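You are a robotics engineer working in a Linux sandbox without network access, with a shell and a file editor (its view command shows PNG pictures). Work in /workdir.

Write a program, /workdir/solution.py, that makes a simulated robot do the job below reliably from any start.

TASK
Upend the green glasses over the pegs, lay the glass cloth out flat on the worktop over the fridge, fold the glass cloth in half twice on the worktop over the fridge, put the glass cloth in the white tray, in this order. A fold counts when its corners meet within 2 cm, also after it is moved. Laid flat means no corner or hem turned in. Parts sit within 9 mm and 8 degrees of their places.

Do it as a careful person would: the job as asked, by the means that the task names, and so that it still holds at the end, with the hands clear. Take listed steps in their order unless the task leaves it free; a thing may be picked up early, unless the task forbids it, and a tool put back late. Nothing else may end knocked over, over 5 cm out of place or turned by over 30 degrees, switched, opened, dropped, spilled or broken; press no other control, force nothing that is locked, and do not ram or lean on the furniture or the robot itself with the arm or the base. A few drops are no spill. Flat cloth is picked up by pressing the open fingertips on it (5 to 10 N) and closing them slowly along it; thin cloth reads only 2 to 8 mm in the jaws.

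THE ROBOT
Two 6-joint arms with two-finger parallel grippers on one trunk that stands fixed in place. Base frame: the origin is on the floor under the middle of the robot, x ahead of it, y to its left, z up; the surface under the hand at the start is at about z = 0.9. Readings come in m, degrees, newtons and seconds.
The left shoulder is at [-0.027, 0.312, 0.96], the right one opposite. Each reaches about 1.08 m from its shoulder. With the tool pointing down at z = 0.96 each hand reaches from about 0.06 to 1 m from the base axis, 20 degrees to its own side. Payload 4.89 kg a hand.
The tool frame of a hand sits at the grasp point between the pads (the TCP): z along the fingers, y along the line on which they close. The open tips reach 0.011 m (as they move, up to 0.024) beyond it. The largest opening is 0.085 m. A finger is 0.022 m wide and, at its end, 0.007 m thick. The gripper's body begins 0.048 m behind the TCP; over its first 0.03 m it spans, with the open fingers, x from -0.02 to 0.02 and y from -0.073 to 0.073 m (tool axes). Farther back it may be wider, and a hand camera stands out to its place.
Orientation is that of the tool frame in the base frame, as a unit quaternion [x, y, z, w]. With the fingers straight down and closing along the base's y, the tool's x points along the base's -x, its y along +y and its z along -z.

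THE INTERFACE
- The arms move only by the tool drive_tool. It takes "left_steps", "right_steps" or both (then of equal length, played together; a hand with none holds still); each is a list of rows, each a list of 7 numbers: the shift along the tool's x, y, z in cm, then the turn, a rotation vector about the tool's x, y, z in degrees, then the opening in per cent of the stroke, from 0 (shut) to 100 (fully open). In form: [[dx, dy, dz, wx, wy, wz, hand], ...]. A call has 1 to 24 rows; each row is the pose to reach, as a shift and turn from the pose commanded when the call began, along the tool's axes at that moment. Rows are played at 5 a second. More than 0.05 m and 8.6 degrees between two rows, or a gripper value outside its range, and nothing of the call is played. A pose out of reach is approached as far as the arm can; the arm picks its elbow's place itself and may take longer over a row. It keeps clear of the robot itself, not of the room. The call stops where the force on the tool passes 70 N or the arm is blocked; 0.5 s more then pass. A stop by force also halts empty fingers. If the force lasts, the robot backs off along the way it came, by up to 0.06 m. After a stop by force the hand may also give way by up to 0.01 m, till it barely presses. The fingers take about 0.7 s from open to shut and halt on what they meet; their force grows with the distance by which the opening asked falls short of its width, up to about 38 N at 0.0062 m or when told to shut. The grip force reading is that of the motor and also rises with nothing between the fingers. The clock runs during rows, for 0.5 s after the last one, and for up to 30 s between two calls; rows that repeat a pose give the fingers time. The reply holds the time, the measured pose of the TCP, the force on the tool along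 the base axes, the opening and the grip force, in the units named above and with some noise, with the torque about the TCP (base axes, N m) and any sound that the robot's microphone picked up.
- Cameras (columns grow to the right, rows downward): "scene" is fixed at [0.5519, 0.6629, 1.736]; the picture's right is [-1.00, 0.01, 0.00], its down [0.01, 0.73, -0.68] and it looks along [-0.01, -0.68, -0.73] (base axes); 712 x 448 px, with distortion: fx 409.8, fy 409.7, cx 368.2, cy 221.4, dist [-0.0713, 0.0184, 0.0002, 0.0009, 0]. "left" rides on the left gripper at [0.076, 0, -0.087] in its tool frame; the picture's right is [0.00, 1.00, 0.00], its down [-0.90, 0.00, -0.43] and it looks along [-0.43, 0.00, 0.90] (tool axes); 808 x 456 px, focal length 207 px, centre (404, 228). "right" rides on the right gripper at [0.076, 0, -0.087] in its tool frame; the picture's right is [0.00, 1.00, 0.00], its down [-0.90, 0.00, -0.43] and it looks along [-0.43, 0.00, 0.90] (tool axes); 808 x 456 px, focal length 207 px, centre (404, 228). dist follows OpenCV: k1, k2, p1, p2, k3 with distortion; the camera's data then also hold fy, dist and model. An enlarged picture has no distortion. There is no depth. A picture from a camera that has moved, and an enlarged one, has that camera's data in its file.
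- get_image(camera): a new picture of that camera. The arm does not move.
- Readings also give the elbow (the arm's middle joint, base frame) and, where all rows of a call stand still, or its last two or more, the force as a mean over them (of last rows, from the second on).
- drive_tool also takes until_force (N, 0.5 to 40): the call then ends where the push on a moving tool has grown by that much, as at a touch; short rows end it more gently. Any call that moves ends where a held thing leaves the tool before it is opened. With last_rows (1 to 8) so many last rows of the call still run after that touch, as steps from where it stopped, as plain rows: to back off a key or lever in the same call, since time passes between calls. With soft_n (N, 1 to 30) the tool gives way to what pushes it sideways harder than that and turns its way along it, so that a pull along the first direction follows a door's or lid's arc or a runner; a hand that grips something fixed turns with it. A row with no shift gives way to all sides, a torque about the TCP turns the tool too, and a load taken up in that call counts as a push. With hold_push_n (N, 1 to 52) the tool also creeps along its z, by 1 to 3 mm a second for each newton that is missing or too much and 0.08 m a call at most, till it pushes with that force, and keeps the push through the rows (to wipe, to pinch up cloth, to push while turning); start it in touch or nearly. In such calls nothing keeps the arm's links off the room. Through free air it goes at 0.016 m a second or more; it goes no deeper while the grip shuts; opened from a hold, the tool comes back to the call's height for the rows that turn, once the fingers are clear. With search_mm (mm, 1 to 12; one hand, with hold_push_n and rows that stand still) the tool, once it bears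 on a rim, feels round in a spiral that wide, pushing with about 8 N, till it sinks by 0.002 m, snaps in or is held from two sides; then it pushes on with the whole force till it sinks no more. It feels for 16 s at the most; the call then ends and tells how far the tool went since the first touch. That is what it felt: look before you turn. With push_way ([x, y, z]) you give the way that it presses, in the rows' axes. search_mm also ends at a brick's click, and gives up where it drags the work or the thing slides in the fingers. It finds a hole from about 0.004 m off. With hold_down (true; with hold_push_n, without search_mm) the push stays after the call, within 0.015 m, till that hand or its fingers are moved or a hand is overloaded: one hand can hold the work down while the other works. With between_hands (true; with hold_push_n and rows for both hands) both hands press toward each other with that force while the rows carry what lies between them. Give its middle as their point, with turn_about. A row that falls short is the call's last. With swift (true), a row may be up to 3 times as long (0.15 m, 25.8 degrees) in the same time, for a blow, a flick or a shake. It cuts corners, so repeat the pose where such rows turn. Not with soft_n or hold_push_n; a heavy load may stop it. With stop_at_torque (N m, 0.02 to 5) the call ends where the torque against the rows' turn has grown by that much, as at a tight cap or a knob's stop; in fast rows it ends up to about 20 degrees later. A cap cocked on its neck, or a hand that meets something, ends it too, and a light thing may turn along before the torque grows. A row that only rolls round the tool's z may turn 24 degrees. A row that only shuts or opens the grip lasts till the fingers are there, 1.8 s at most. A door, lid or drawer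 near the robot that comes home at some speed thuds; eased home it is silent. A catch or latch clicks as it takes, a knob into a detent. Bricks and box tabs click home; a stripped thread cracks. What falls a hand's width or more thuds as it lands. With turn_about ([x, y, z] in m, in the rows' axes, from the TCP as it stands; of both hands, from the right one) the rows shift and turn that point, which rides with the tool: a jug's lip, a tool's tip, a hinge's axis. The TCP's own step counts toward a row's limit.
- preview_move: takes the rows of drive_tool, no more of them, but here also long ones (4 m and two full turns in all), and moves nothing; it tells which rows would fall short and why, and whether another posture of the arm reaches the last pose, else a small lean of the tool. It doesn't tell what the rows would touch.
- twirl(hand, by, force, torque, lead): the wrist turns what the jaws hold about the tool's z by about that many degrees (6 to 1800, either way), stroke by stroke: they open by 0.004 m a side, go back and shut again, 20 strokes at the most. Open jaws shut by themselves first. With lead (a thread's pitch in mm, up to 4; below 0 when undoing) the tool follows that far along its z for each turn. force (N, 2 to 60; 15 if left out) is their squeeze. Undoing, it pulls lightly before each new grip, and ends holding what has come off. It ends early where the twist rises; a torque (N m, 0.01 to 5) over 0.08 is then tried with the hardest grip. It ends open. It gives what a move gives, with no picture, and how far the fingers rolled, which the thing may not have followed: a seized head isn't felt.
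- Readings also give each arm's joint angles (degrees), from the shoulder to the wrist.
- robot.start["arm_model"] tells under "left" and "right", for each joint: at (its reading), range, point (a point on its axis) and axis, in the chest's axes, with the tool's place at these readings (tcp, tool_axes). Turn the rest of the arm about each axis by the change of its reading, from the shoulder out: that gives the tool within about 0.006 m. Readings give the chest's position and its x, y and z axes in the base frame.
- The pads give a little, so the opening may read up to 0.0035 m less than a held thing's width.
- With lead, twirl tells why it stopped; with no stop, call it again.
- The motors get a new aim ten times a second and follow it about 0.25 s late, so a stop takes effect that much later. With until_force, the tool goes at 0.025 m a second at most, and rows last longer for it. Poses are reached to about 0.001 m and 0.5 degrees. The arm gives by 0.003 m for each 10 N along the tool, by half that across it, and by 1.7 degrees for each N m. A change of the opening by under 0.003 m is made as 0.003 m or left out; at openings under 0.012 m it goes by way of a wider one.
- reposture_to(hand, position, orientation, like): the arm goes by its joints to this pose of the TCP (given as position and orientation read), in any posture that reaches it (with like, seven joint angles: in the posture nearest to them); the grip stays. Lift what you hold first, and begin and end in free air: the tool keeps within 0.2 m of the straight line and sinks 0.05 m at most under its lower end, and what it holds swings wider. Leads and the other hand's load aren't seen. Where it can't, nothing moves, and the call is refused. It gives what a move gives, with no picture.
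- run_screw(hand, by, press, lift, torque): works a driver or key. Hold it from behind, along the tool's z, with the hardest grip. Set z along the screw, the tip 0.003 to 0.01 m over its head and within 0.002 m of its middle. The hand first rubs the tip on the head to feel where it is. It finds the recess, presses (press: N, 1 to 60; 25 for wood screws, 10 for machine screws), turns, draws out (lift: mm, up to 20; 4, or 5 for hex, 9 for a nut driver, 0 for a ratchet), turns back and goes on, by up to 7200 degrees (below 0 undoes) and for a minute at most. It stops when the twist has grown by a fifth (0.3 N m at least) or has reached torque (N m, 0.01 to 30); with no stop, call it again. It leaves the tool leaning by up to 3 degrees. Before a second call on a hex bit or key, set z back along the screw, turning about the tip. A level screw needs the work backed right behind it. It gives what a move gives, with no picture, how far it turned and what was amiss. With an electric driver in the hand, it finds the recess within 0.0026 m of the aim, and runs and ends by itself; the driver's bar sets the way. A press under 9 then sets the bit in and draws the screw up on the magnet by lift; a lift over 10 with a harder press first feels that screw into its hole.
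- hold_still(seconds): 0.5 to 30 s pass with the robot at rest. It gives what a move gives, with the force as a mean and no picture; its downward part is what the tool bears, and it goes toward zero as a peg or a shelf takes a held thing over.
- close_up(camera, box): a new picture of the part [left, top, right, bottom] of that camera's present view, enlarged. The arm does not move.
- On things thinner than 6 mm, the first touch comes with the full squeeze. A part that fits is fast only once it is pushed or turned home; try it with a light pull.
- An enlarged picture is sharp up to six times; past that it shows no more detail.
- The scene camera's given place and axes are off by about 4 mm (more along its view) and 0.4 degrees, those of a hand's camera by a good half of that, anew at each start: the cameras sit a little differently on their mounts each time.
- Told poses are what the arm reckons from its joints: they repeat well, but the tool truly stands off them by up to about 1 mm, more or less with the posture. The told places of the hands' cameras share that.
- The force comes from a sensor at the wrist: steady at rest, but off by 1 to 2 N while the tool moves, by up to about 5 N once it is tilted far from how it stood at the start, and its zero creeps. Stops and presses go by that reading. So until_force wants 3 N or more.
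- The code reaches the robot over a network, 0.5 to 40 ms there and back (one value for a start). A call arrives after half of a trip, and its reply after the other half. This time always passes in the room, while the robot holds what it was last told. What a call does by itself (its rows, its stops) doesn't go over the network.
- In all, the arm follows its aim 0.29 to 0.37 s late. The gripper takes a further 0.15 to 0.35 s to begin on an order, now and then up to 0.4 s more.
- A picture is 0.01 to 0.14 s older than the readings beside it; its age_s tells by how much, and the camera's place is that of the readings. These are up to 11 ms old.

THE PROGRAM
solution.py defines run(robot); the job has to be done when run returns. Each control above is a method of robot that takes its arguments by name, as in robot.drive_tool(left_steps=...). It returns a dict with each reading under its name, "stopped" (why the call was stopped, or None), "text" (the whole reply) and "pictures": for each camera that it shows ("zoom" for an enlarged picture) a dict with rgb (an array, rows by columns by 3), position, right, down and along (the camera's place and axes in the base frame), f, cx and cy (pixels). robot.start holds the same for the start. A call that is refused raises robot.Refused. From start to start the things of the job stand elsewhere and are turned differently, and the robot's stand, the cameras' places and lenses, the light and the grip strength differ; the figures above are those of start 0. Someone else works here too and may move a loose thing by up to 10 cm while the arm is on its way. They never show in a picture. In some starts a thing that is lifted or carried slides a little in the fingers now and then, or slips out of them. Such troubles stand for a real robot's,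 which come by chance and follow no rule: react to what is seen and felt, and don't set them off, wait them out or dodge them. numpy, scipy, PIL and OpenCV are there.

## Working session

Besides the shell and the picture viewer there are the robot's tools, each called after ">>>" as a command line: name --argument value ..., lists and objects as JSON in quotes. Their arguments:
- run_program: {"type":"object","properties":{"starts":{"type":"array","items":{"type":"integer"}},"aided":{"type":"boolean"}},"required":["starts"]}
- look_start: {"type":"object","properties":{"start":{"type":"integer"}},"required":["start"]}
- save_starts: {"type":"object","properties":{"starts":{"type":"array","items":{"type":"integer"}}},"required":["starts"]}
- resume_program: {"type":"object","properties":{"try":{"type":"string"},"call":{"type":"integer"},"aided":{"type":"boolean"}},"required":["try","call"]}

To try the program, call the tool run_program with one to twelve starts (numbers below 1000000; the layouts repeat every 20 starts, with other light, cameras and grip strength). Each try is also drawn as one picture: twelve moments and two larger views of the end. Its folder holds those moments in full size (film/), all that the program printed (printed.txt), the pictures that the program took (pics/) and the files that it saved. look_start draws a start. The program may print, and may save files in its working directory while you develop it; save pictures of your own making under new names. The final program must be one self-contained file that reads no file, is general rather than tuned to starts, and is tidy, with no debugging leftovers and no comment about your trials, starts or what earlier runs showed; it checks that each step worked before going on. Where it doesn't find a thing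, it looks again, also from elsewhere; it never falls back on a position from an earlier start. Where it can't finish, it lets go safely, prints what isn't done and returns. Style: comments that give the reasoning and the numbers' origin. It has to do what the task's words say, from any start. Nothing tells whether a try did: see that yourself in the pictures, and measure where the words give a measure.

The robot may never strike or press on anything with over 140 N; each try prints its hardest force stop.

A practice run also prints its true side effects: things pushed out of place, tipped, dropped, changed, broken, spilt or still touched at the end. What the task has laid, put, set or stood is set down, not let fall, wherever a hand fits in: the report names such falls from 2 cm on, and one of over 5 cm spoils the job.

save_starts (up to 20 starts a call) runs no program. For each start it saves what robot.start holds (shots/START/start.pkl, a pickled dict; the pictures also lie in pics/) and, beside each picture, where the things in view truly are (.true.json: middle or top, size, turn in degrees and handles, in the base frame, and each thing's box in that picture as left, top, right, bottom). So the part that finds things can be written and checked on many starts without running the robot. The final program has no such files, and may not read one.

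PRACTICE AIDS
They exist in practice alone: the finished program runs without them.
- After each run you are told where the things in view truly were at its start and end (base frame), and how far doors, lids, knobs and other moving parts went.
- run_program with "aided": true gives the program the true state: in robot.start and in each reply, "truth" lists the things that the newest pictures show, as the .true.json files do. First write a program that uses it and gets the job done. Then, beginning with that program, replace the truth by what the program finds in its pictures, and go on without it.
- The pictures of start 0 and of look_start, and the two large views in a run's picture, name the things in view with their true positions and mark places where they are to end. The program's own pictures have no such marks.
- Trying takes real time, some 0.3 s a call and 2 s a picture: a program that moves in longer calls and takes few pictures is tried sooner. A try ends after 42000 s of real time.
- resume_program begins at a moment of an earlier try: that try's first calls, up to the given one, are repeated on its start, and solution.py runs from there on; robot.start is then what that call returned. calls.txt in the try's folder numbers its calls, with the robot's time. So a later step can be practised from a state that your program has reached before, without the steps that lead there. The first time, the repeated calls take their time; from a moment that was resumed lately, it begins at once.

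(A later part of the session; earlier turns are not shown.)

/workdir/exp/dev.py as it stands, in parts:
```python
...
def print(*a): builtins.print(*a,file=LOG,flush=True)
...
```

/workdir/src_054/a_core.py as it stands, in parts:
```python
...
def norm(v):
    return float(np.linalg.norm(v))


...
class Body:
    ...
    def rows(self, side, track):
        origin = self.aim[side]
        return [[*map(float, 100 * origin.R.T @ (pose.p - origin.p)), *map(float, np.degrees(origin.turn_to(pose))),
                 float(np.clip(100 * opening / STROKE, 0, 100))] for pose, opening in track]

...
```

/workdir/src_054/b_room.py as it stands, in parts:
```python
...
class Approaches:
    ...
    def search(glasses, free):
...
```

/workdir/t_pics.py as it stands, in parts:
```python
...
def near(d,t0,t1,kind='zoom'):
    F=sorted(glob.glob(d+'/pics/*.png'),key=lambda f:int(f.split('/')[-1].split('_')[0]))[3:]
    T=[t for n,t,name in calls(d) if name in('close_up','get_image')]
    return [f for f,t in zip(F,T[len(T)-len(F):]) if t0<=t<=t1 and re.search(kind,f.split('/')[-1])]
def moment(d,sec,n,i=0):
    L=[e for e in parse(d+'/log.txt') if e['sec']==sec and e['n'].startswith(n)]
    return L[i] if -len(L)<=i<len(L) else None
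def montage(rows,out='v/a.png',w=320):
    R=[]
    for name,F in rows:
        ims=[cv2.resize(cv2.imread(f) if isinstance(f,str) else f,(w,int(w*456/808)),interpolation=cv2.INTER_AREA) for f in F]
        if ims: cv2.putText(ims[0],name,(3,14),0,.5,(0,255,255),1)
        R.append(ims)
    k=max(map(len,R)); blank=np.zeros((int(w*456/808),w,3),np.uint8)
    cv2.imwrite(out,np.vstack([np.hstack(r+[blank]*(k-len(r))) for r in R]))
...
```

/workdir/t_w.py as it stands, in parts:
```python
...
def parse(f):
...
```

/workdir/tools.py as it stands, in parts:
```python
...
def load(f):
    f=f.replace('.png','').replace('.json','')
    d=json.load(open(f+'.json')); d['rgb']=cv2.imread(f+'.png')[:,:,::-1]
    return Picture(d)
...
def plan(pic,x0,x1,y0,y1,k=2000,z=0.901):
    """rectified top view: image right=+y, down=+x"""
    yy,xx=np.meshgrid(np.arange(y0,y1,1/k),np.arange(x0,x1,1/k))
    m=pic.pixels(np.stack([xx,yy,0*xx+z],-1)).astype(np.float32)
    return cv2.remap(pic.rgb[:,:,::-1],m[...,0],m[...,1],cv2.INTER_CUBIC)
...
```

```bash
cd /workdir && python t_w.py 054 fold2,tray 'edge|scooped|apex|down|released|survey|laid|end|tip' | awk '/^==/{p=($2~/76|77|82|79/)} p'
```

```text
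== _start76
  549 edge (0,-3) (268,136) (270,-18) (302,116,77) 84.8 (303,5,80) 84.8 | 0.51 (715,-18,1) (282,-14,-8) (275,-14,-6) (712,-13,6)
  564 edge (-1,-3) (278,137) (279,-17) (304,115,76) 84.8 (302,5,80) 84.8 | 0.5 (715,-18,1) (288,-14,0) (282,-14,0) (712,-13,6)
  573 scooped (296,115,7) 2.8 (295,5,7) 3.2 | 0.5 (715,-18,1) (288,-13,15) (284,-12,24) (712,-13,6)
      tip (587,138) (581,125)
      tip (587,-17) (576,-24)
  581 apex (378,114,210) 2.4 (379,7,211) 2.4 | 0.27 (583,-24,1) (379,-11,221) (380,-10,230) (580,-18,6)
  586 down (549,108,14) 2.4 (547,-1,15) 2.4 | 0.26 (583,-23,1) (555,-19,23) (560,-18,27) (580,-18,6)
  591 released (552,147,112) 23.6 (551,-39,111) 24.4 | 0.27 (587,-17,1) (570,-4,8) (581,-3,6) (589,1,6)
  594 survey (569,210,336) 0.0 (560,-230,326) 0.0 | 0.27 (587,-17,1) (570,-4,8) (581,-3,6) (589,1,6)
  615 survey (571,210,336) 0.0 (560,-230,326) 0.0 | 0.26 (346,51,1) (361,36,8) (350,36,6) (342,33,5)
  629 edge (-1,-3) (275,19) (275,-136) (301,-3,76) 85.2 (303,-118,80) 85.2 | 0.27 (273,20,-17) (283,6,5) (273,5,-4) (268,2,-13)
  638 scooped (294,-4,6) 8.0 (295,-113,7) 4.0 | 0.26 (274,16,29) (281,5,26) (277,3,31) (272,-2,33)
  654 laid (369,-437,18) 5.2 (369,-543,18) 4.0 | 0.22 (359,-409,40) (363,-424,38) (360,-426,45) (357,-431,49)
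  667 end (451,151,276) 30.4 (472,-449,226) 30.0 | 0.25 (337,-418,18) (347,-429,27) (337,-433,17) (330,-439,7)
== _start77
  565 edge (-2,-1) (272,137) (274,-19) (302,116,77) 84.8 (303,4,80) 85.3 | 0.52 (719,-20,1) (284,-14,-8) (277,-16,-6) (715,-19,4)
  574 scooped (294,115,7) 2.7 (295,4,9) 3.2 | 0.5 (712,-21,1) (284,-11,21) (281,-13,29) (707,-20,4)
      tip (588,138) (582,126)
      tip (588,-19) (584,-29)
  582 apex (379,114,205) 2.4 (378,4,207) 2.4 | 0.27 (586,-26,1) (377,-11,224) (378,-13,231) (582,-25,4)
  587 down (545,109,14) 2.7 (548,-2,15) 2.4 | 0.27 (586,-26,1) (560,-17,29) (564,-19,32) (582,-24,4)
  592 released (549,147,110) 23.5 (551,-40,112) 23.5 | 0.27 (586,-26,1) (566,-21,9) (577,-22,6) (582,-24,4)
  596 survey (571,210,335) 0.0 (559,-231,327) 0.0 | 0.27 (586,-26,1) (566,-21,9) (577,-22,6) (582,-24,4)
  615 survey (570,211,335) 0.0 (559,-230,326) 0.0 | 0.26 (340,48,1) (360,41,9) (349,42,5) (344,45,4)
  629 edge (-3,-1) (275,20) (275,-138) (302,-3,76) 84.8 (303,-117,79) 85.3 | 0.26 (272,21,-4) (291,14,8) (280,15,4) (276,18,2)
  638 scooped (294,-3,6) 6.5 (296,-116,6) 4.1 | 0.24 (277,17,26) (287,13,17) (282,15,23) (280,17,24)
  655 laid (385,-431,17) 4.1 (380,-542,19) 4.1 | 0.23 (376,-404,36) (383,-412,25) (380,-408,32) (378,-406,33)
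  668 end (449,151,276) 30.0 (471,-449,228) 30.0 | 0.26 (355,-411,5) (381,-416,14) (368,-415,9) (361,-413,7)
== _start79
  547 edge (-3,0) (282,134) (275,-11) (302,114,77) 85.1 (303,6,76) 85.1 | 0.53 (276,-13,-4) (711,0,4) (718,-7,1) (279,-11,-5)
  556 scooped (294,113,6) 2.9 (295,12,6) 2.9 | 0.52 (280,-12,29) (703,1,4) (711,-6,1) (282,-11,23)
      tip (589,139) (581,144)
      tip (589,-16) (578,-8)
  565 apex (379,110,216) 2.3 (379,12,209) 2.3 | 0.27 (379,-11,236) (572,-2,4) (579,-9,1) (378,-9,230)
  570 down (554,117,14) 2.3 (544,18,14) 2.3 | 0.26 (561,-5,33) (568,-1,4) (574,-9,1) (558,-3,31)
  575 released (558,155,111) 24.5 (548,-19,110) 23.6 | 0.26 (581,-6,3) (569,-4,3) (575,-10,1) (573,-6,8)
  579 survey (571,210,335) 0.0 (560,-230,325) 0.0 | 0.26 (581,-6,3) (569,-4,3) (575,-10,1) (573,-6,8)
  600 survey (570,210,336) 0.0 (561,-230,325) 0.0 | 0.25 (342,43,3) (354,41,4) (348,48,1) (349,43,8)
  614 edge (-3,0) (275,21) (275,-134) (301,-7,77) 85.1 (303,-113,80) 84.8 | 0.26 (273,17,1) (285,16,3) (281,22,-6) (281,17,7)
  624 scooped (294,-3,9) 4.9 (295,-110,7) 4.0 | 0.24 (278,16,32) (285,15,20) (283,21,21) (282,17,29)
  640 laid (381,-430,17) 4.0 (375,-533,20) 4.0 | 0.22 (375,-403,39) (378,-408,26) (378,-402,27) (378,-404,34)
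  653 end (451,150,275) 30.1 (472,-450,226) 30.1 | 0.26 (347,-410,6) (358,-412,7) (354,-405,5) (362,-406,12)
== _start82
  534 edge (-2,2) (278,134) (276,-15) (301,116,77) 85.1 (302,6,76) 85.1 | 0.51 (721,-24,1) (284,-11,-4) (278,-14,2) (718,-21,7)
  544 scooped (294,113,6) 3.0 (295,8,6) 4.2 | 0.5 (712,-27,1) (284,-9,18) (282,-14,25) (710,-23,6)
      tip (588,137) (581,122)
      tip (588,-17) (580,-26)
  552 apex (379,111,211) 2.3 (379,9,211) 2.3 | 0.27 (581,-28,1) (378,-8,228) (379,-13,233) (578,-24,7)
  557 down (549,100,15) 2.3 (545,-1,14) 2.3 | 0.26 (581,-28,1) (557,-18,28) (560,-23,30) (578,-24,6)
  562 released (553,139,111) 23.6 (549,-39,111) 23.6 | 0.26 (583,-24,2) (572,-7,8) (584,-9,7) (588,-6,6)
  565 survey (571,211,335) 0.0 (561,-230,325) 0.0 | 0.26 (583,-24,2) (572,-7,8) (584,-9,7) (588,-6,6)
  585 survey (571,210,332) 0.0 (561,-230,325) 0.0 | 0.26 (345,53,2) (355,34,8) (343,37,7) (339,35,6)
  599 edge (-2,2) (275,26) (275,-135) (302,2,77) 84.7 (302,-122,80) 85.1 | 0.26 (277,26,-10) (284,8,6) (273,10,-1) (269,8,-4)
  608 scooped (294,3,5) 7.6 (294,-113,8) 4.6 | 0.24 (281,23,26) (284,10,23) (279,9,31) (275,5,31)
  625 laid (398,-432,17) 4.2 (405,-545,18) 4.2 | 0.23 (388,-406,37) (393,-423,35) (389,-425,43) (388,-430,46)
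  638 end (450,149,277) 30.0 (470,-450,226) 30.0 | 0.26 (363,-412,10) (380,-427,13) (367,-431,9) (362,-435,8)
```

```bash
cd /workdir && cat t_v.py | head -40; cat > t_x1.py <<'E'
from t_pics import *
from t_v import load,plan
ims=[]
for s in sys.argv[2].split(','):
    d=f'runs/{int(sys.argv[1]):03d}_start{s}'; e=moment(d,'fold2','survey')
    a,b=[load(f) for f in near(d,e['t']-1.2,e['t']+.6)[:2]]
    im=np.hstack([plan(b,.34,.62,-.06,.18,k=1400),plan(a,.34,.62,-.06,.18,k=1400)]); cv2.putText(im,s,(3,14),0,.5,(0,255,255),1); ims.append(im)
ims+=[ims[0]*0]*(len(ims)%2)
cv2.imwrite('v/a.png',np.vstack([np.hstack(ims[i:i+2]) for i in range(0,len(ims),2)]))
E
python t_x1.py 54 76,77,82,79,75,72
```

```text
from tools import *
import re
def surveys(run,s):
    F=[f for f in sorted(glob.glob(f'runs/{run:03d}_start{s}/pics/*_zoom.png'),key=lambda f:int(f.split('/')[-1].split('_')[0]))]
    out=[]
    for a,b in zip(F,F[1:]):
        na,nb=[int(f.split('/')[-1].split('_')[0]) for f in (a,b)]
        if nb==na+1:
            pa,pb=load(a),load(b)
            if pa.p[1]>0.15 and pb.p[1]<0 and pa.K[0,0]<400 and pb.K[0,0]<400:
                for p,side in ((pa,0),(pb,1)):
                    R=down(); h=Pose(p.p-R@np.array([.076,0,-.087]),R); balls=hand_balls(0); p.hide(h.p+balls[:,:3]@h.R.T,balls[:,3]+.006)
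                out.append((na,pa,pb))
    return out
def sheet(a,b,s):
    t=truth(s)['tray']; tray=Box(TRAY,*t['centre'][:2],0)
    return Sheet(pale_outline([a,b],WORKTOP,tray.covers(WORKTOP.xy,.035)),[a,b])
def view(a,b,S=None,x=(.3,.84),y=(-.2,.39),k=1000,ym=.1):
    im=np.hstack([plan(b,*x,y[0],ym,k=k),plan(a,*x,ym,y[1],k=k)])
    if S:
        for c in S.corners: cv2.circle(im,(int((c.p[1]-y[0])*k),int((c.p[0]-x[0])*k)),10,(255,0,0),1)
    return im
if __name__=='__main__':
    rows=[]
    for s,i in ((1,2),(5,2),(13,2),(14,2),(5,4),(13,5)):
        n,a,b=surveys(37,s)[i]; S=sheet(a,b,s); print(s,n,round(S.area/.1408,3),len(S.corners),S.is_flat())
        im=view(a,b,S,x=(.3,.78)); cv2.putText(im,f's{s} #{n}',(4,14),0,.5,(0,255,255),1); rows.append(im)
    cv2.imwrite('v/a.png',np.vstack([np.hstack(rows[:3]),np.hstack(rows[3:])]))
```

View /workdir/v/a.png

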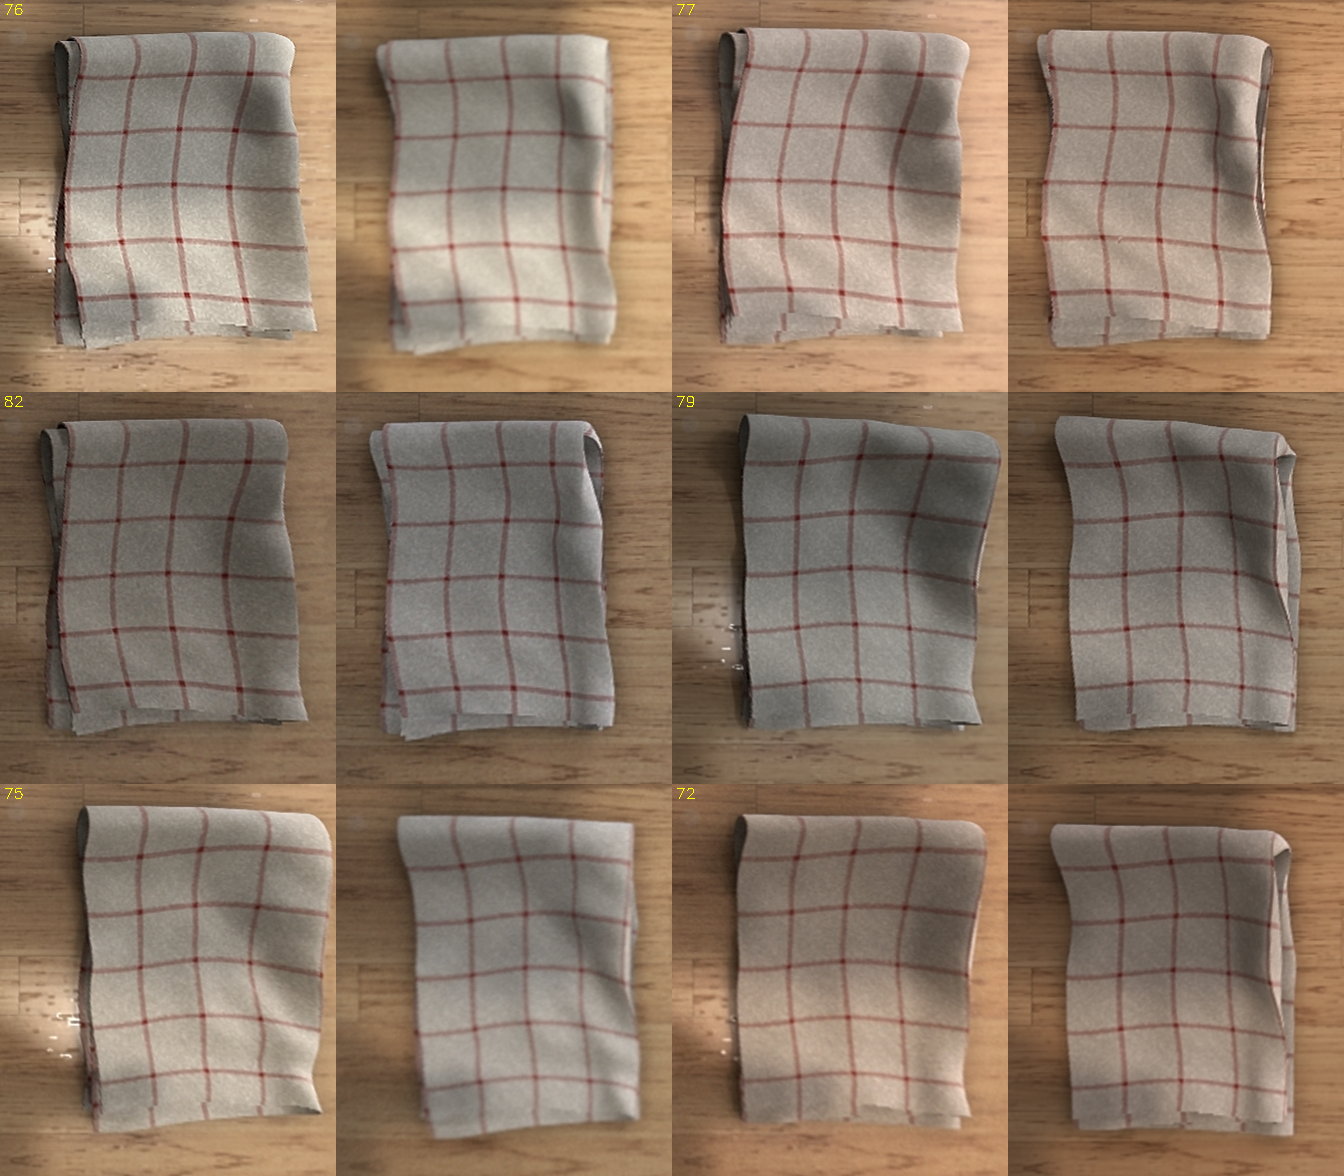

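```bash
cd /workdir && cat > t_w5.py <<'E'
# fold 2 in detail: layers 1 (bottom) .. 4 (top), right-hand corners
from t_w import *
for d in sorted(glob.glob(f'runs/{int(sys.argv[1]):03d}_*')):
    P=parse(d+'/log.txt'); g=lambda sec,n,i=0:(lambda L:L[i] if L and -len(L)<=i<len(L) else None)([e for e in P if e['sec']==sec and e['n'].startswith(n)])
    e=g('fold1','edge',-1)
    if not e or not g('fold2','released'): continue
    top=np.argsort(e['C'][:,0])[:2]; TL,TR=top[np.argsort(-e['C'][top,1])]; BL,BR=3-TL,3-TR
    o=[BL,TL,TR,BR]
    E,S,A,D,R=g('fold2','edge',-1),g('fold2','scooped'),g('fold2','apex'),g('fold2','down'),g('fold2','survey')
    est=[eval(x) for x in re.findall(r'\(.*?\)',E['n'])]
    tips=[eval(re.findall(r'\(.*?\)',x['text'])[1]) for x in P if x['sec']=='fold2' and x['n']=='#' and x['text'].startswith('tip')]
    bite=lambda M,i:round(float(np.hypot(*(M['C'][i]-M['R'])[[0,2]])))
    print(d[-2:],'c',BL,'est',294-est[1][0],294-est[2][0],'pull',E['C'][BL,0]-S['C'][BL,0],'bite3,4 S',bite(S,TR),bite(S,BR),'A',bite(A,TR),bite(A,BR),'D',bite(D,TR),bite(D,BR),'lat',(D['C'][TR]-D['R'])[1],(D['C'][BR]-D['R'])[1],
      '| tip err',np.array(tips[1])-(est[0][1],0)-A['C'][BL,:2],'slid',(D['C'][BL]-A['C'][BL])[:2],'| H-B',(D['R']-D['C'][BL])[:2],'LH-RH',(D['L']-D['R'])[0],'| after -H x',R['C'][o,0]-D['R'][0],'y',R['C'][o,1]-D['R'][1])
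E
python t_w5.py 54
```

```text
72 c 2 est 19 23 pull 7 bite3,4 S 31 26 A 30 25 D 29 27 lat -23 -22 | tip err [-2  1] slid [-3  0] | H-B [-37  24] LH-RH 5 | after -H x [38 33 40 32] y [-24 -20 -24 -24]
73 c 2 est 16 18 pull 7 bite3,4 S 27 18 A 27 19 D 25 19 lat -26 -26 | tip err [1 1] slid [0 0] | H-B [-32  25] LH-RH 2 | after -H x [31 22 34 25] y [-25 -20 -28 -27]
74 c 2 est 13 17 pull 7 bite3,4 S 24 22 A 24 23 D 23 24 lat -26 -16 | tip err [-2  2] slid [-2  2] | H-B [-32  26] LH-RH 6 | after -H x [33 29 37 33] y [-28 -23 -27 -17]
75 c 2 est 14 18 pull 10 bite3,4 S 27 24 A 26 24 D 25 25 lat -20 -12 | tip err [ 1 -2] slid [0 3] | H-B [-33  21] LH-RH 3 | after -H x [32 27 48 34] y [-23 -20 -15 -13]
76 c 0 est 16 15 pull 0 bite3,4 S 20 11 A 19 10 D 18 11 lat -17 -18 | tip err [-4  0] slid [0 1] | H-B [-36  22] LH-RH 2 | after -H x [40 42 34 23] y [-16   2  -2  -3]
77 c 0 est 22 20 pull 7 bite3,4 S 24 16 A 24 17 D 23 18 lat -17 -15 | tip err [-1 -3] slid [0 0] | H-B [-38  24] LH-RH -3 | after -H x [38 34 29 18] y [-24 -22 -20 -19]
79 c 2 est 12 19 pull 7 bite3,4 S 27 21 A 27 21 D 25 22 lat -23 -21 | tip err [-1  1] slid [-5  0] | H-B [-30  27] LH-RH 10 | after -H x [31 25 37 29] y [-28 -22 -24 -24]
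80 c 2 est 14 15 pull 10 bite3,4 S 26 19 A 25 19 D 25 21 lat -23 -11 | tip err [0 0] slid [-1 -1] | H-B [-31  17] LH-RH 2 | after -H x [ 31 -15  29  23] y [-17  11 -21 -13]
81 c 2 est 14 19 pull 7 bite3,4 S 27 18 A 26 20 D 25 20 lat -21 -19 | tip err [-3 -1] slid [-3 -1] | H-B [-34  20] LH-RH 7 | after -H x [35 27 34 26] y [-20 -15 -23 -22]
82 c 0 est 16 18 pull 9 bite3,4 S 23 16 A 22 17 D 22 18 lat -22 -17 | tip err [-3  2] slid [0 0] | H-B [-36  27] LH-RH 4 | after -H x [38 43 39 27] y [-23  -5  -8  -6]
83 c 2 est 11 12 pull 7 bite3,4 S 22 16 A 22 17 D 21 18 lat -26 -21 | tip err [-1  2] slid [-4 -1] | H-B [-24  28] LH-RH 5 | after -H x [25 20 32 25] y [-28 -18 -26 -22]
```

```bash
cd /workdir; cat > t_w6.py <<'E'
# shear (far hem's middle minus near hem's, along the hems; mm) through the last surveys and fold 1
from t_w import *
def shear(C):
    o=np.argsort(C[:,0]); n,f=C[o[:2],:2].astype(float),C[o[2:],:2].astype(float)
    n,f=n[np.argsort(n[:,1])],f[np.argsort(f[:,1])]; u=(n[1]-n[0]+f[1]-f[0]); u/=np.linalg.norm(u)
    return round(float((f.mean(0)-n.mean(0))@u))
for d in sorted(glob.glob(f'runs/{int(sys.argv[1]):03d}_*')):
    P=parse(d+'/log.txt'); F=[e for e in P if e['sec']=='flat' and e['n']=='survey']
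    out=[f"{e['t']}:{e['open']}/{shear(e['C'])}" for e in F[1:]]
    G=[e for e in P if e['sec']=='fold1' and e['n'] in('scooped',) or e['sec']=='fold1' and e['n'].startswith('edge')]
    A=[e for e in P if e['sec']=='fold1' and e['n'] in('drawn','apex','down')]
    print(d[-2:],*out,'| jut',*[shear(e['C']) for e in G],'| lift',*[shear(e['C']) for e in A[:1]],'H-B y',*[round((e['L'][1]+e['R'][1])/2-e['C'][np.argsort(e['C'][:,2])[:2],1].mean()) for e in A])
E
python t_w6.py 54; grep -A40 '== fold2' runs/054_start78/log.txt | cut -c1-230
```

```text
72 371:0.58/90 386:0.55/51 421:0.8/24 443:1.0/10 457:1.0/7 471:1.0/5 486:1.0/3 | jut 4 5 | lift 5 H-B y -3 -4 -2
73 336:0.49/94 378:0.75/24 398:1.0/11 412:1.0/6 426:1.0/4 | jut 6 9 | lift 12 H-B y -8 -9 -4
74 340:0.46/57 379:0.7/33 398:0.97/12 413:1.0/7 427:1.0/5 441:1.0/3 | jut 5 9 | lift 6 H-B y -6 -6 0
75 330:0.48/103 374:0.73/23 393:0.99/12 407:0.99/8 420:1.0/4 434:1.0/4 | jut 8 8 | lift 10 H-B y -11 -11 -2
76 330:0.48/76 367:0.81/31 388:1.0/14 401:1.0/8 418:0.99/-12 434:1.0/9 448:1.0/4 462:1.0/4 476:1.0/4 | jut 4 5 | lift 9 H-B y -13 -14 -7
77 328:0.48/79 370:0.71/29 389:0.99/14 403:1.0/9 417:1.0/5 431:0.98/9 447:0.99/-11 464:0.99/8 478:1.0/5 491:1.0/4 | jut 9 6 | lift 8 H-B y -13 -12 -5
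78 329:0.48/72 374:0.8/24 394:0.99/11 408:1.0/6 422:1.0/4 435:0.99/3 | jut 6 7 | lift 6 H-B y -5 -5 2
79 368:0.47/99 410:0.74/28 429:0.99/10 444:0.99/7 458:1.0/4 473:1.0/4 | jut 6 10 | lift 7 H-B y -4 -4 0
80 374:0.46/74 434:0.71/-12 453:0.97/20 468:0.99/16 482:1.0/12 496:0.99/11 | jut 10 36 | lift 36 H-B y -17 -17 -8
81 333:0.47/99 372:0.69/22 392:0.99/14 406:1.0/9 419:1.0/5 433:1.0/5 | jut 7 9 | lift 11 H-B y -10 -10 -2
82 333:0.48/77 370:0.8/28 390:1.0/12 404:1.0/7 418:0.97/9 433:0.99/-9 449:0.99/7 463:1.0/5 | jut 7 8 | lift 8 H-B y -10 -10 -4
83 362:0.47/72 416:0.73/17 438:1.0/15 454:1.0/9 470:1.0/5 | jut 7 10 | lift 5 H-B y 0 0 0
== fold2
504 shoved L(368,60,2)w85.6 R(450,-300,289)w85.1 T 0.51 (277,-16,0) (712,4,3) (719,0,1) (282,-15,-3) G 6 8 all 442
   over 0.2 0.27 -3
   over 0.25 0.05 -5
   mishap the hem does not lie over the worktop's edge 509
   S 0.457 (155,409,156,407) (719,2)136S89 (719,159)-137L89
516 survey L(569,211,331)w0.0 R(560,-231,326)w0.0 T 0.52 (276,-15,1) (712,4,3) (719,0,1) (281,-15,-3) G 6 8 all 443
524 shoved L(561,61,1)w86.0 R(560,-230,326)w0.0 T 0.51 (357,-18,5) (787,6,3) (794,2,1) (361,-17,1) G 6 8 all 437
   S 0.484 (154,435,153,435) (356,-18)43L88 (793,5)139S89 (793,158)-138L84 (356,135)-40S77
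529 survey L(569,210,333)w0.0 R(560,-230,326)w0.0 T 0.52 (357,-18,5) (787,6,3) (794,2,1) (361,-17,1) G 6 8 all 437
== fold2
538 shoved L(367,60,2)w85.6 R(450,-299,289)w85.1 T 0.52 (278,-18,1) (713,8,3) (721,4,1) (282,-17,-2) G 5 9 all 444
   over 0.21 0.26 -4
   over 0.25 0.04 -2
   mishap the hem does not lie over the worktop's edge 543
   S 0.457 (159,412,155,407) (719,6)137S88 (718,163)-136L87 (309,137)-43S85
549 survey L(571,209,332)w0.0 R(560,-230,326)w0.0 T 0.52 (277,-17,1) (713,8,3) (720,4,1) (282,-17,-2) G 6 8 all 443
558 shoved L(539,62,1)w86.0 R(560,-230,326)w0.0 T 0.48 (356,-17,5) (752,-6,3) (758,-11,1) (360,-17,1) G 6 8 all 402
   S 0.454 (154,401,153,414) (356,-18)44L87 (757,-10)131S61 (772,144)-143L90 (355,134)-38S71
563 survey L(569,212,332)w0.0 R(560,-230,325)w0.0 T 0.49 (356,-18,5) (752,-7,3) (759,-11,1) (361,-17,1) G 6 8 all 403
fold spoilt 2 (154,401,153,414) 0.454
   S 0.453 (154,399,154,413) (356,-18)45L88 (757,-9)132S59 (772,144)-144L87 (356,134)-39S74
565 survey L(569,212,332)w0.0 R(560,-230,325)w0.0 T 0.49 (356,-18,5) (752,-7,3) (759,-11,1) (361,-17,1) G 6 8 all 403
   option True (0, 0) 2 0.096
   mishap the right hand fell short 569
   S 0.453 (154,399,156,413) (356,-18)45L88 (756,-10)131S67 (772,144)-146L80 (355,135)-40S72
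575 survey L(569,211,332)w0.0 R(558,-231,326)w0.0 T 0.49 (356,-18,5) (752,-7,3) (759,-11,1) (361,-17,1) G 6 8 all 403
   option True (0, 0) 2 0.096
   mishap the right hand fell short 579
   S 0.453 (153,400,154,414) (356,-18)43L88 (757,-9)131S69 (773,143)-147L69 (355,135)-40S77
586 survey L(568,211,333)w0.0 R(561,-231,325)w0.0 T 0.49 (356,-18,5) (752,-7,3) (759,-11,1) (361,-17,1) G 6 8 all 403
   option True (0, 0) 2 0.096
   mishap the right hand fell short 589
   S 0.453 (153,400,153,413) (356,-18)45L89 (757,-9)131S60 (772,144)-145L81 (355,135)-40S76
596 survey L(567,211,333)w0.0 R(560,-231,325)w0.0 T 0.49 (356,-18,5) (752,-7,3) (759,-11,1) (361,-17,1) G 6 8 all 403
   option True (0, 0) 2 0.096
   mishap the right hand fell short 600
   S 0.454 (153,400,155,413) (356,-18)45L88 (756,-9)130S56 (773,145)-145L75 (355,135)-40S74
606 survey L(566,211,334)w0.0 R(562,-230,325)w0.0 T 0.49 (356,-18,5) (752,-7,3) (759,-11,1) (361,-17,1) G 6 8 all 403
   option True (0, 0) 2 0.096
   mishap the right hand fell short 610
TROUBLE Trouble('the cloth does not come right') 612
Traceback (most recent call last):
  File "solution.py", line 1643, in run
    print('== flat'); W.finish()
                      ~~~~~~~~^^
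  File "solution.py", line 1586, in finish
    raise Trouble("the cloth does not come right")
<run_path>.Trouble: the cloth does not come right

time: 611.7
```

```bash
cd /workdir && sed -n '/== flat/,/== fold2/p' runs/054_start80/log.txt | cut -c1-200 | tail -48; tail -5 runs/054_start78/log.txt | cut -c1-400
cat > t_x2.py <<'E'
from t_pics import *
d='runs/054_start80'; rows=[]
e=moment(d,'flat','survey',-1); rows.append(('80 flat',near(d,e['t']-1.2,e['t']+.6)[:2]))
e=moment(d,'fold1','edge',-1); rows.append(('80 jut',near(d,e['t']-2,e['t']+.6)[:2]))
d='runs/054_start78'; rows.append(('78 jut',near(d,505,510)[:2]))
montage(rows,w=640)
E
python t_x2.py
```

```text
374 survey L(570,209,336)w0.0 R(560,-230,325)w0.0 T 0.46 (420,-295,1) (638,-135,2) (638,-47,2) (367,-152,1) D 330 272
   option False (0, 180) 38 0.094
   tip (634,-131) (640,-131)
   tip (418,-291) (420,-294)
392 pinched L(600,-118,1)w3.5 R(427,-253,1)w0.0 T 0.46 (425,-265,1) (615,-130,1) (641,-37,2) (368,-153,1) D 314 248
   tip (420,-294) (417,-296)
409 pinched L(600,-118,1)w3.5 R(426,-249,1)w2.9 T 0.46 (421,-265,1) (615,-130,1) (641,-35,2) (367,-157,1) D 318 249
   span 0.322 [ 0.6 -3.  -0.3] [ 0.1  3.3 -0.4]
420 hang L(500,224,361)w3.5 R(500,-104,360)w2.9 T 0.17 (511,-117,340) (512,222,343) (480,256,101) (500,-173,152) D 444 439
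427 laid L(351,223,8)w3.2 R(350,-102,7)w2.9 T 0.72 (364,-121,2) (370,230,2) (540,260,1) (534,-173,1) D 420 435
   S 0.689 (393,214,433,218) (526,-169)117L87
434 survey L(571,211,334)w0.0 R(561,-230,325)w0.0 T 0.71 (370,-127,3) (368,242,2) (538,261,1) (529,-172,1) D 423 444
   dent 9 -34
448 shoved L(589,216,1)w85.6 R(589,-97,1)w85.6 T 0.97 (370,-161,1) (387,258,19) (690,271,1) (672,-158,1) D 538 505
   S 0.931 (421,298,426,302) (369,-158)51S89 (668,-153)128L90 (684,273)-137S89 (382,262)-51L75
453 survey L(568,210,332)w0.0 R(559,-230,322)w0.0 T 0.97 (369,-161,1) (386,259,18) (690,271,1) (673,-158,1) D 538 507
   dent 13 -11
462 shoved L(432,216,0)w86.7 R(620,-105,1)w86.1 T 0.99 (369,-161,1) (390,260,25) (689,274,1) (676,-164,1) D 540 512
   S 0.949 (424,302,433,304) (369,-158)50S81 (671,-158)127L90 (684,276)-138S90 (380,266)-51L68
468 survey L(570,210,335)w0.0 R(560,-230,326)w0.0 T 0.99 (369,-161,1) (386,262,22) (689,274,1) (676,-163,1) D 540 515
   dent 9 -12
477 shoved L(428,217,1)w86.1 R(621,-108,1)w86.1 T 1.0 (369,-159,1) (388,262,26) (689,274,1) (677,-167,1) D 538 518
   S 0.951 (424,305,436,305) (369,-156)47S87 (673,-162)126L89 (684,276)-135S88 (380,268)-51L70
482 survey L(572,211,331)w0.0 R(558,-231,321)w0.0 T 1.0 (369,-159,1) (387,263,24) (689,273,1) (677,-166,1) D 538 518
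   dent 7 -11
491 shoved L(429,218,1)w85.6 R(623,-112,2)w85.6 T 1.0 (369,-158,1) (389,263,27) (690,273,1) (680,-169,1) D 537 522
   S 0.949 (424,304,435,305) (369,-156)45S89 (674,-163)127L89 (685,273)-138S89 (381,269)-52L72
496 survey L(572,210,331)w0.0 R(559,-231,322)w0.0 T 0.99 (369,-158,1) (388,264,23) (691,272,1) (679,-167,1) D 537 521
   dent 7 -12
== fold1
505 shoved L(372,168,1)w85.6 R(373,-135,1)w86.4 T 1.0 (288,-196,0) (289,224,19) (594,243,1) (596,-196,1) D 535 521
   over 0.23 0.25 -5
   over 0.2 0.2 2
508 edge (2,-1) (282,223) (286,-197) L(302,206,77)w85.1 R(302,-174,77)w84.8 T 1.0 (286,-197,-2) (289,224,20) (593,243,1) (595,-196,1) D 537 520
520 scooped L(295,201,7)w2.4 R(292,-176,1)w1.6 T 0.99 (287,-198,8) (304,185,1) (586,244,1) (583,-198,1) D 534 474
   span 0.386 [-0.8 -1.2 -1. ] [0.6 2.6 0.2]
525 drawn L(253,206,74)w2.4 R(249,-181,75)w1.6 T 0.89 (249,-202,84) (256,189,60) (518,248,1) (525,-189,1) D 531 468
   tip (522,228) (519,251)
   tip (522,-202) (523,-188)
527 apex L(376,205,150)w2.4 R(377,-180,154)w1.6 T 0.52 (377,-202,162) (377,189,136) (518,248,1) (525,-189,1) D 498 428
532 down L(500,218,12)w2.4 R(510,-169,11)w1.6 T 0.5 (516,-191,16) (488,201,4) (521,251,1) (515,-185,1) G 16 60 all 442
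537 released L(504,256,109)w24.3 R(514,-206,107)w23.7 T 0.51 (526,-189,1) (494,206,2) (520,252,1) (516,-185,1) G 11 53 all 441
   S 0.484 (437,151,438,152) (371,-185)48S77 (521,-190)124L47 (516,254)-134S72 (363,255)-47L89
541 survey L(570,210,336)w0.0 R(561,-230,324)w0.0 T 0.51 (526,-189,1) (494,206,2) (520,252,1) (516,-185,1) G 11 53 all 441
552 shoved L(696,61,1)w86.4 R(388,59,2)w86.1 T 0.5 (321,-21,1) (715,16,2) (761,-10,1) (324,-11,1) G 10 53 all 440
   S 0.48 (151,436,153,443) (317,-20)39L68 (755,-6)137S69 (769,144)-148L56 (320,132)-41S65
557 survey L(570,210,336)w0.0 R(560,-231,326)w0.0 T 0.51 (321,-22,1) (715,16,2) (761,-11,1) (324,-11,1) G 11 53 all 440
== fold2
left_ft_torque: [-0.07, -0.02, 0.0]
left_width: 0.052
left_gripper_force: 0.0
left_joint angles: [10.3, 37.6, 0.0, 51.6, 89.6, 8
612 trouble L(776,152,140)w52.0 R(355,129,145)w52.0 T 0.49 (356,-18,5) (752,-7,3) (759,-11,1) (361,-17,1) G 6 8 all 403
```

View /workdir/v/a.png

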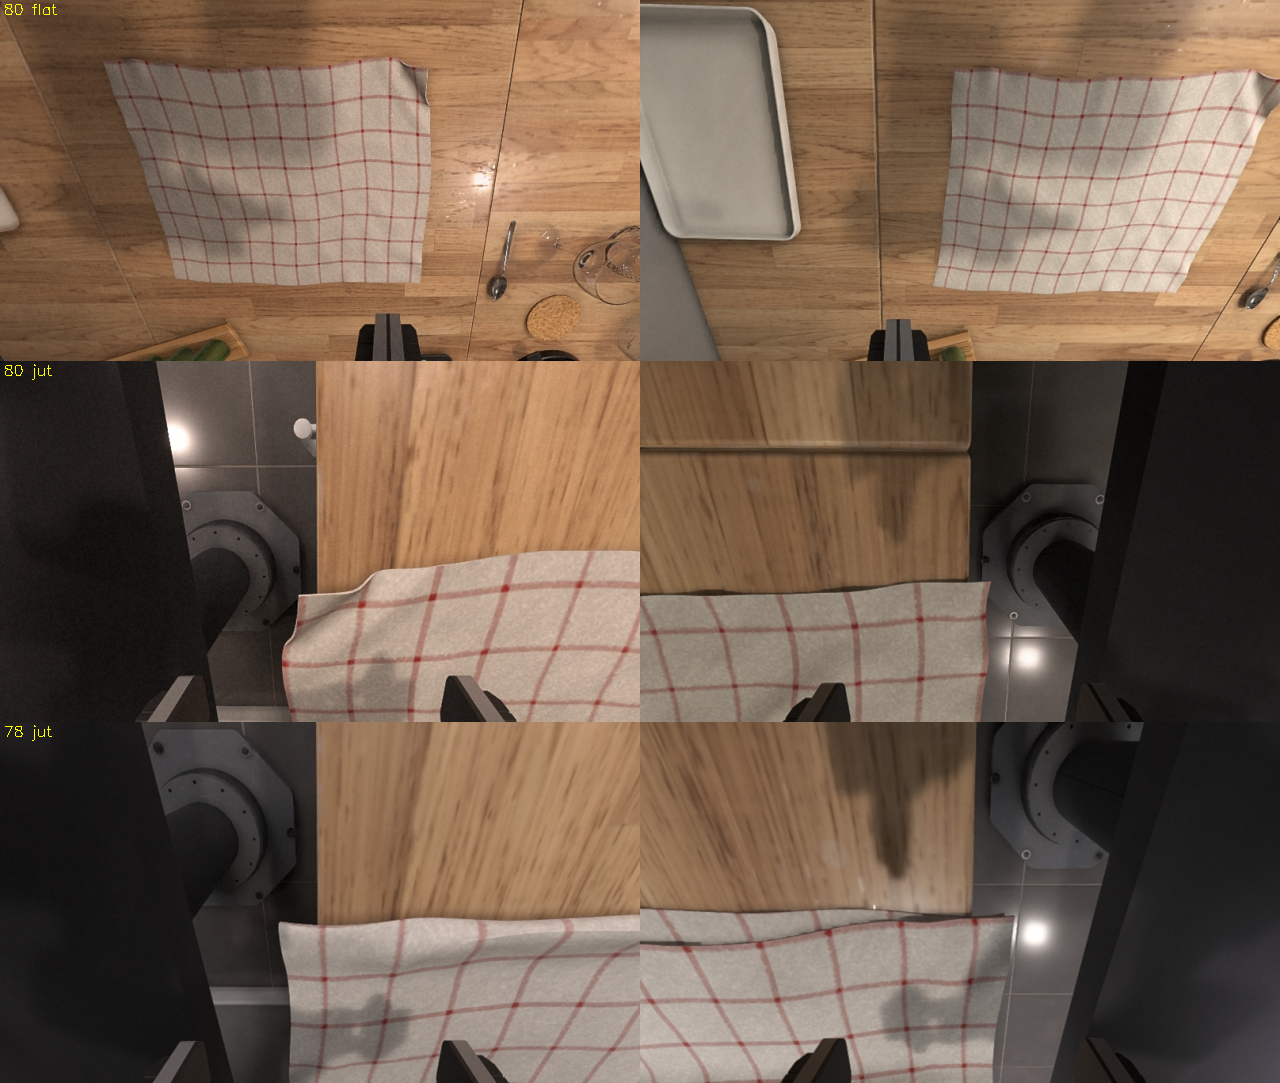

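```bash
cd /workdir && cat > t_w7.py <<'E'
# every nearly flat survey: sides seen, corners found, true corner heights
from t_w import *
for d in sorted(glob.glob(f'runs/{int(sys.argv[1]):03d}_*')):
    P=[e for e in parse(d+'/log.txt') if e['sec']=='flat']; out=[]
    for i,e in enumerate(P):
        if e['n']=='survey' and float(e['open'] or 0)>.93:
            S=P[i-1]['text']; sides=eval(re.search(r'\(.*?\)',S)[0]); n=len(re.findall(r'\(.*?\)',S))-1
            dent=P[i+1]['text'][5:] if i+1<len(P) and P[i+1]['n']=='#' and P[i+1]['text'].startswith('dent') else '-'
            out.append(f"[{sides[0]-sides[2]},{sides[1]-sides[3]} n{n} d{dent} z{e['C'][:,2].max()}]")
    print(d[-2:],*out)
E
python t_w7.py 54; python t_w7.py 51
cat > t_x3.py <<'E'
from t_pics import *
rows=[];F=[]
for d in sorted(glob.glob(f'runs/{int(sys.argv[1]):03d}_*')):
    e=moment(d,'tray','end')
    if e:
        im=cv2.imread(near(d,e['t']-.2,e['t']+5)[0]); cv2.putText(im,d[-2:],(5,40),0,1.3,(0,255,255),3); F.append(im)
montage([('',F[i:i+4]) for i in range(0,len(F),4)],w=380)
E
python t_x3.py 54
```

```text
72 [-7,1 n4 d7 -13 z1] [-10,0 n4 d6 -14 z1] [-9,-3 n4 d6 -13 z1] [-9,-3 n4 d6 -12 z1]
73 [-8,0 n4 d7 -11 z1] [-5,1 n4 d7 -12 z1] [-8,0 n4 d6 -13 z1]
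74 [-2,-5 n4 d9 -11 z1] [-3,0 n4 d8 -10 z1] [-4,0 n4 d7 -10 z1] [-8,-1 n4 d7 -13 z1]
75 [-4,-3 n4 d10 -12 z1] [-4,-4 n4 d8 -10 z1] [-4,-5 n4 d7 -11 z1] [-7,-7 n4 d7 -12 z1]
76 [-2,-1 n4 d8 -11 z4] [-6,1 n3 d7 -14 z4] [1,8 n3 d- z4] [3,-3 n4 d8 -14 z4] [5,-1 n4 d7 -13 z4] [2,-1 n4 d8 -13 z4] [2,0 n4 d8 -13 z4]
77 [-3,-2 n4 d12 -11 z2] [-2,-3 n4 d11 -11 z2] [-3,-3 n4 d10 -11 z2] [-3,19 n4 d11 -18 z2] [-2,4 n4 d- z2] [3,2 n4 d11 -12 z2] [5,2 n4 d9 -11 z2] [4,3 n4 d10 -10 z2]
78 [-3,-8 n4 d13 -10 z2] [-2,-3 n4 d11 -12 z3] [-6,-1 n4 d9 -12 z3] [-6,-2 n4 d9 -10 z3]
79 [-9,-3 n4 d8 -12 z1] [-7,-3 n4 d8 -11 z1] [-9,-2 n4 d6 -11 z1] [-10,-1 n4 d6 -12 z1]
80 [-5,-4 n4 d13 -11 z18] [-9,-2 n4 d9 -12 z22] [-12,0 n4 d7 -11 z24] [-11,-1 n4 d7 -12 z23]
81 [-10,-1 n4 d7 -12 z1] [-7,1 n4 d7 -13 z1] [-9,0 n4 d6 -12 z1] [-9,1 n4 d6 -12 z1]
82 [0,2 n4 d8 -11 z1] [-1,2 n4 d7 -12 z1] [-1,-19 n4 d9 -17 z1] [-6,10 n3 d- z1] [3,7 n4 d8 -14 z1] [6,3 n4 d7 -12 z1]
83 [-10,1 n4 d8 -13 z1] [-6,2 n4 d7 -13 z1] [-8,1 n4 d8 -11 z1]
60 [-9,0 n4 d11 -15 z1]
61 [-10,-3 n4 d9 -12 z1]
62 [-5,0 n4 d10 -10 z5]
63 [-7,2 n4 d7 -12 z1]
64 [3,-3 n4 d9 -11 z5]
65 [-5,-14 n4 d12 -15 z2] [-11,22 n2 d7 -17 z1] [9,14 n4 d13 -17 z1] [13,14 n4 d18 -20 z1] [23,0 n3 d19 -23 z1] [-14,-25 n4 d21 -20 z1] [-12,-2 n4 d7 -15 z2]
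66 [1,-1 n4 d10 -12 z5]
67 [-2,-2 n4 d8 -12 z7]
68 [-3,6 n4 d7 -11 z1]
69
70 [-1,-1 n4 d10 -10 z1]
71 [-5,0 n4 d10 -10 z3]Traceback (most recent call last):
  File "/workdir/t_x3.py", line 6, in <module>
    im=cv2.imread(near(d,e['t']-.2,e['t']+5)[0]); cv2.putText(im,d[-2:],(5,40),0,1.3,(0,255,255),3); F.append(im)
                  ~~~~~~~~~~~~~~~~~~~~~~~~~~^^^
IndexError: list index out of range
```

View /workdir/v/a.png

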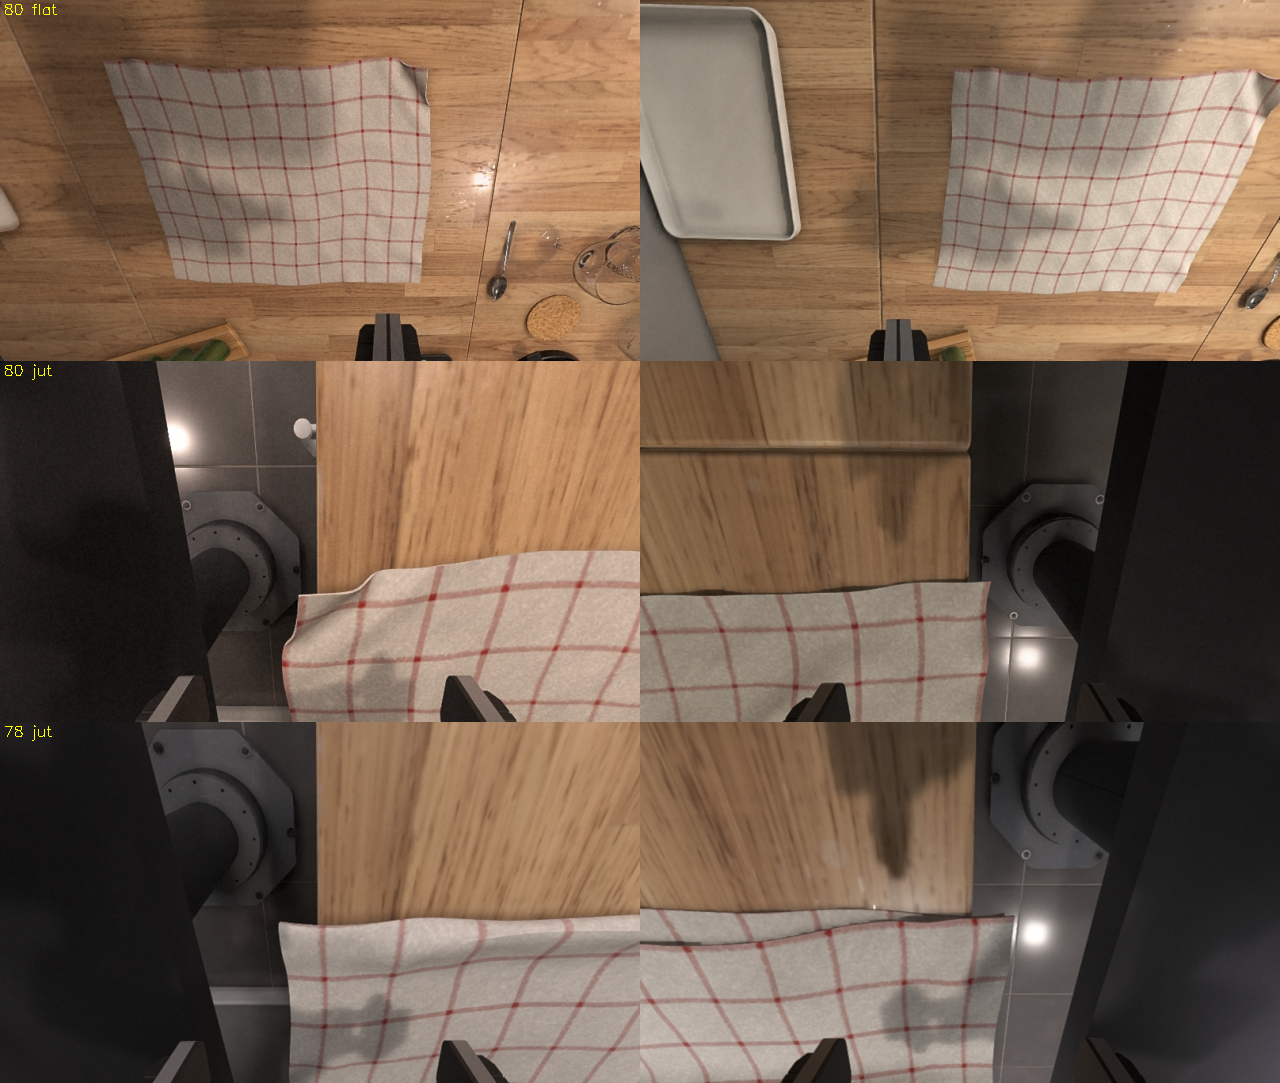

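```bash
cd /workdir && cat > t_x3.py <<'E'
from t_pics import *
F=[]
for d in sorted(glob.glob(f'runs/{int(sys.argv[1]):03d}_*')):
    if moment(d,'tray','end'):
        f=sorted(glob.glob(d+'/pics/*zoom.png'),key=lambda f:int(f.split('/')[-1].split('_')[0]))[-1]
        im=cv2.imread(f); cv2.putText(im,d[-2:],(5,40),0,1.3,(0,255,255),3); F.append(im)
montage([('',F[i:i+4]) for i in range(0,len(F),4)],w=380)
E
python t_x3.py 54; ls runs/054_start72/pics | tail -3; tail -3 runs/054_start72/calls.txt; cat tools.py
```

```text
421_zoom.png
422_right.json
422_right.png
384 670.4 s get_image
385 670.4 s close_up
386 670.5 s get_image
import json,glob,pickle,sys,cv2,numpy as np
ns={}
for f in sorted(glob.glob('/workdir/src/*.py')): exec(compile(open(f).read(),f,'exec'),ns)
globals().update({k:v for k,v in ns.items() if not k.startswith('__')})
def load(f):
    f=f.replace('.png','').replace('.json','')
    d=json.load(open(f+'.json')); d['rgb']=cv2.imread(f+'.png')[:,:,::-1]
    return Picture(d)
def draw(im,pic,pts,col=(0,255,255),k=1,closed=True):
    px=(pic.pixels(pts)+0.5)*k-0.5
    cv2.polylines(im,[np.round(px*16).astype(np.int32)],closed,col,1,cv2.LINE_AA,4)
def ring(c,r,n=40):
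    a=np.linspace(0,2*np.pi,n,endpoint=False); return np.array(c)+r*np.c_[np.cos(a),np.sin(a),0*a]
def big(pic,k=2):
    return cv2.resize(pic.rgb[:,:,::-1],None,fx=k,fy=k,interpolation=cv2.INTER_CUBIC)
def truth(s):
    T={}
    for c in ['scene','right','left']:
        for t in json.load(open(f'/workdir/shots/{s%20}/pics/000_{c}.true.json'))['things']:
            T[t['name']+str(t.get('centre',''))]=t
    T=list(T.values())
    return dict(glasses=np.array([t['centre'] for t in T if 'juice' in t['name']]),board=[t for t in T if t['name']=='peg board'][0],tray=[t for t in T if t['name']=='white tray'][0])
def plan(pic,x0,x1,y0,y1,k=2000,z=0.901):
    """rectified top view: image right=+y, down=+x"""
    yy,xx=np.meshgrid(np.arange(y0,y1,1/k),np.arange(x0,x1,1/k))
    m=pic.pixels(np.stack([xx,yy,0*xx+z],-1)).astype(np.float32)
    return cv2.remap(pic.rgb[:,:,::-1],m[...,0],m[...,1],cv2.INTER_CUBIC)
def pics(run,kind=''):
    return [f for f in sorted(glob.glob(f'/workdir/runs/{run:03d}_*/pics/*{kind}*.png'),key=lambda f:int(f.split('/')[-1].split('_')[0]))]
```

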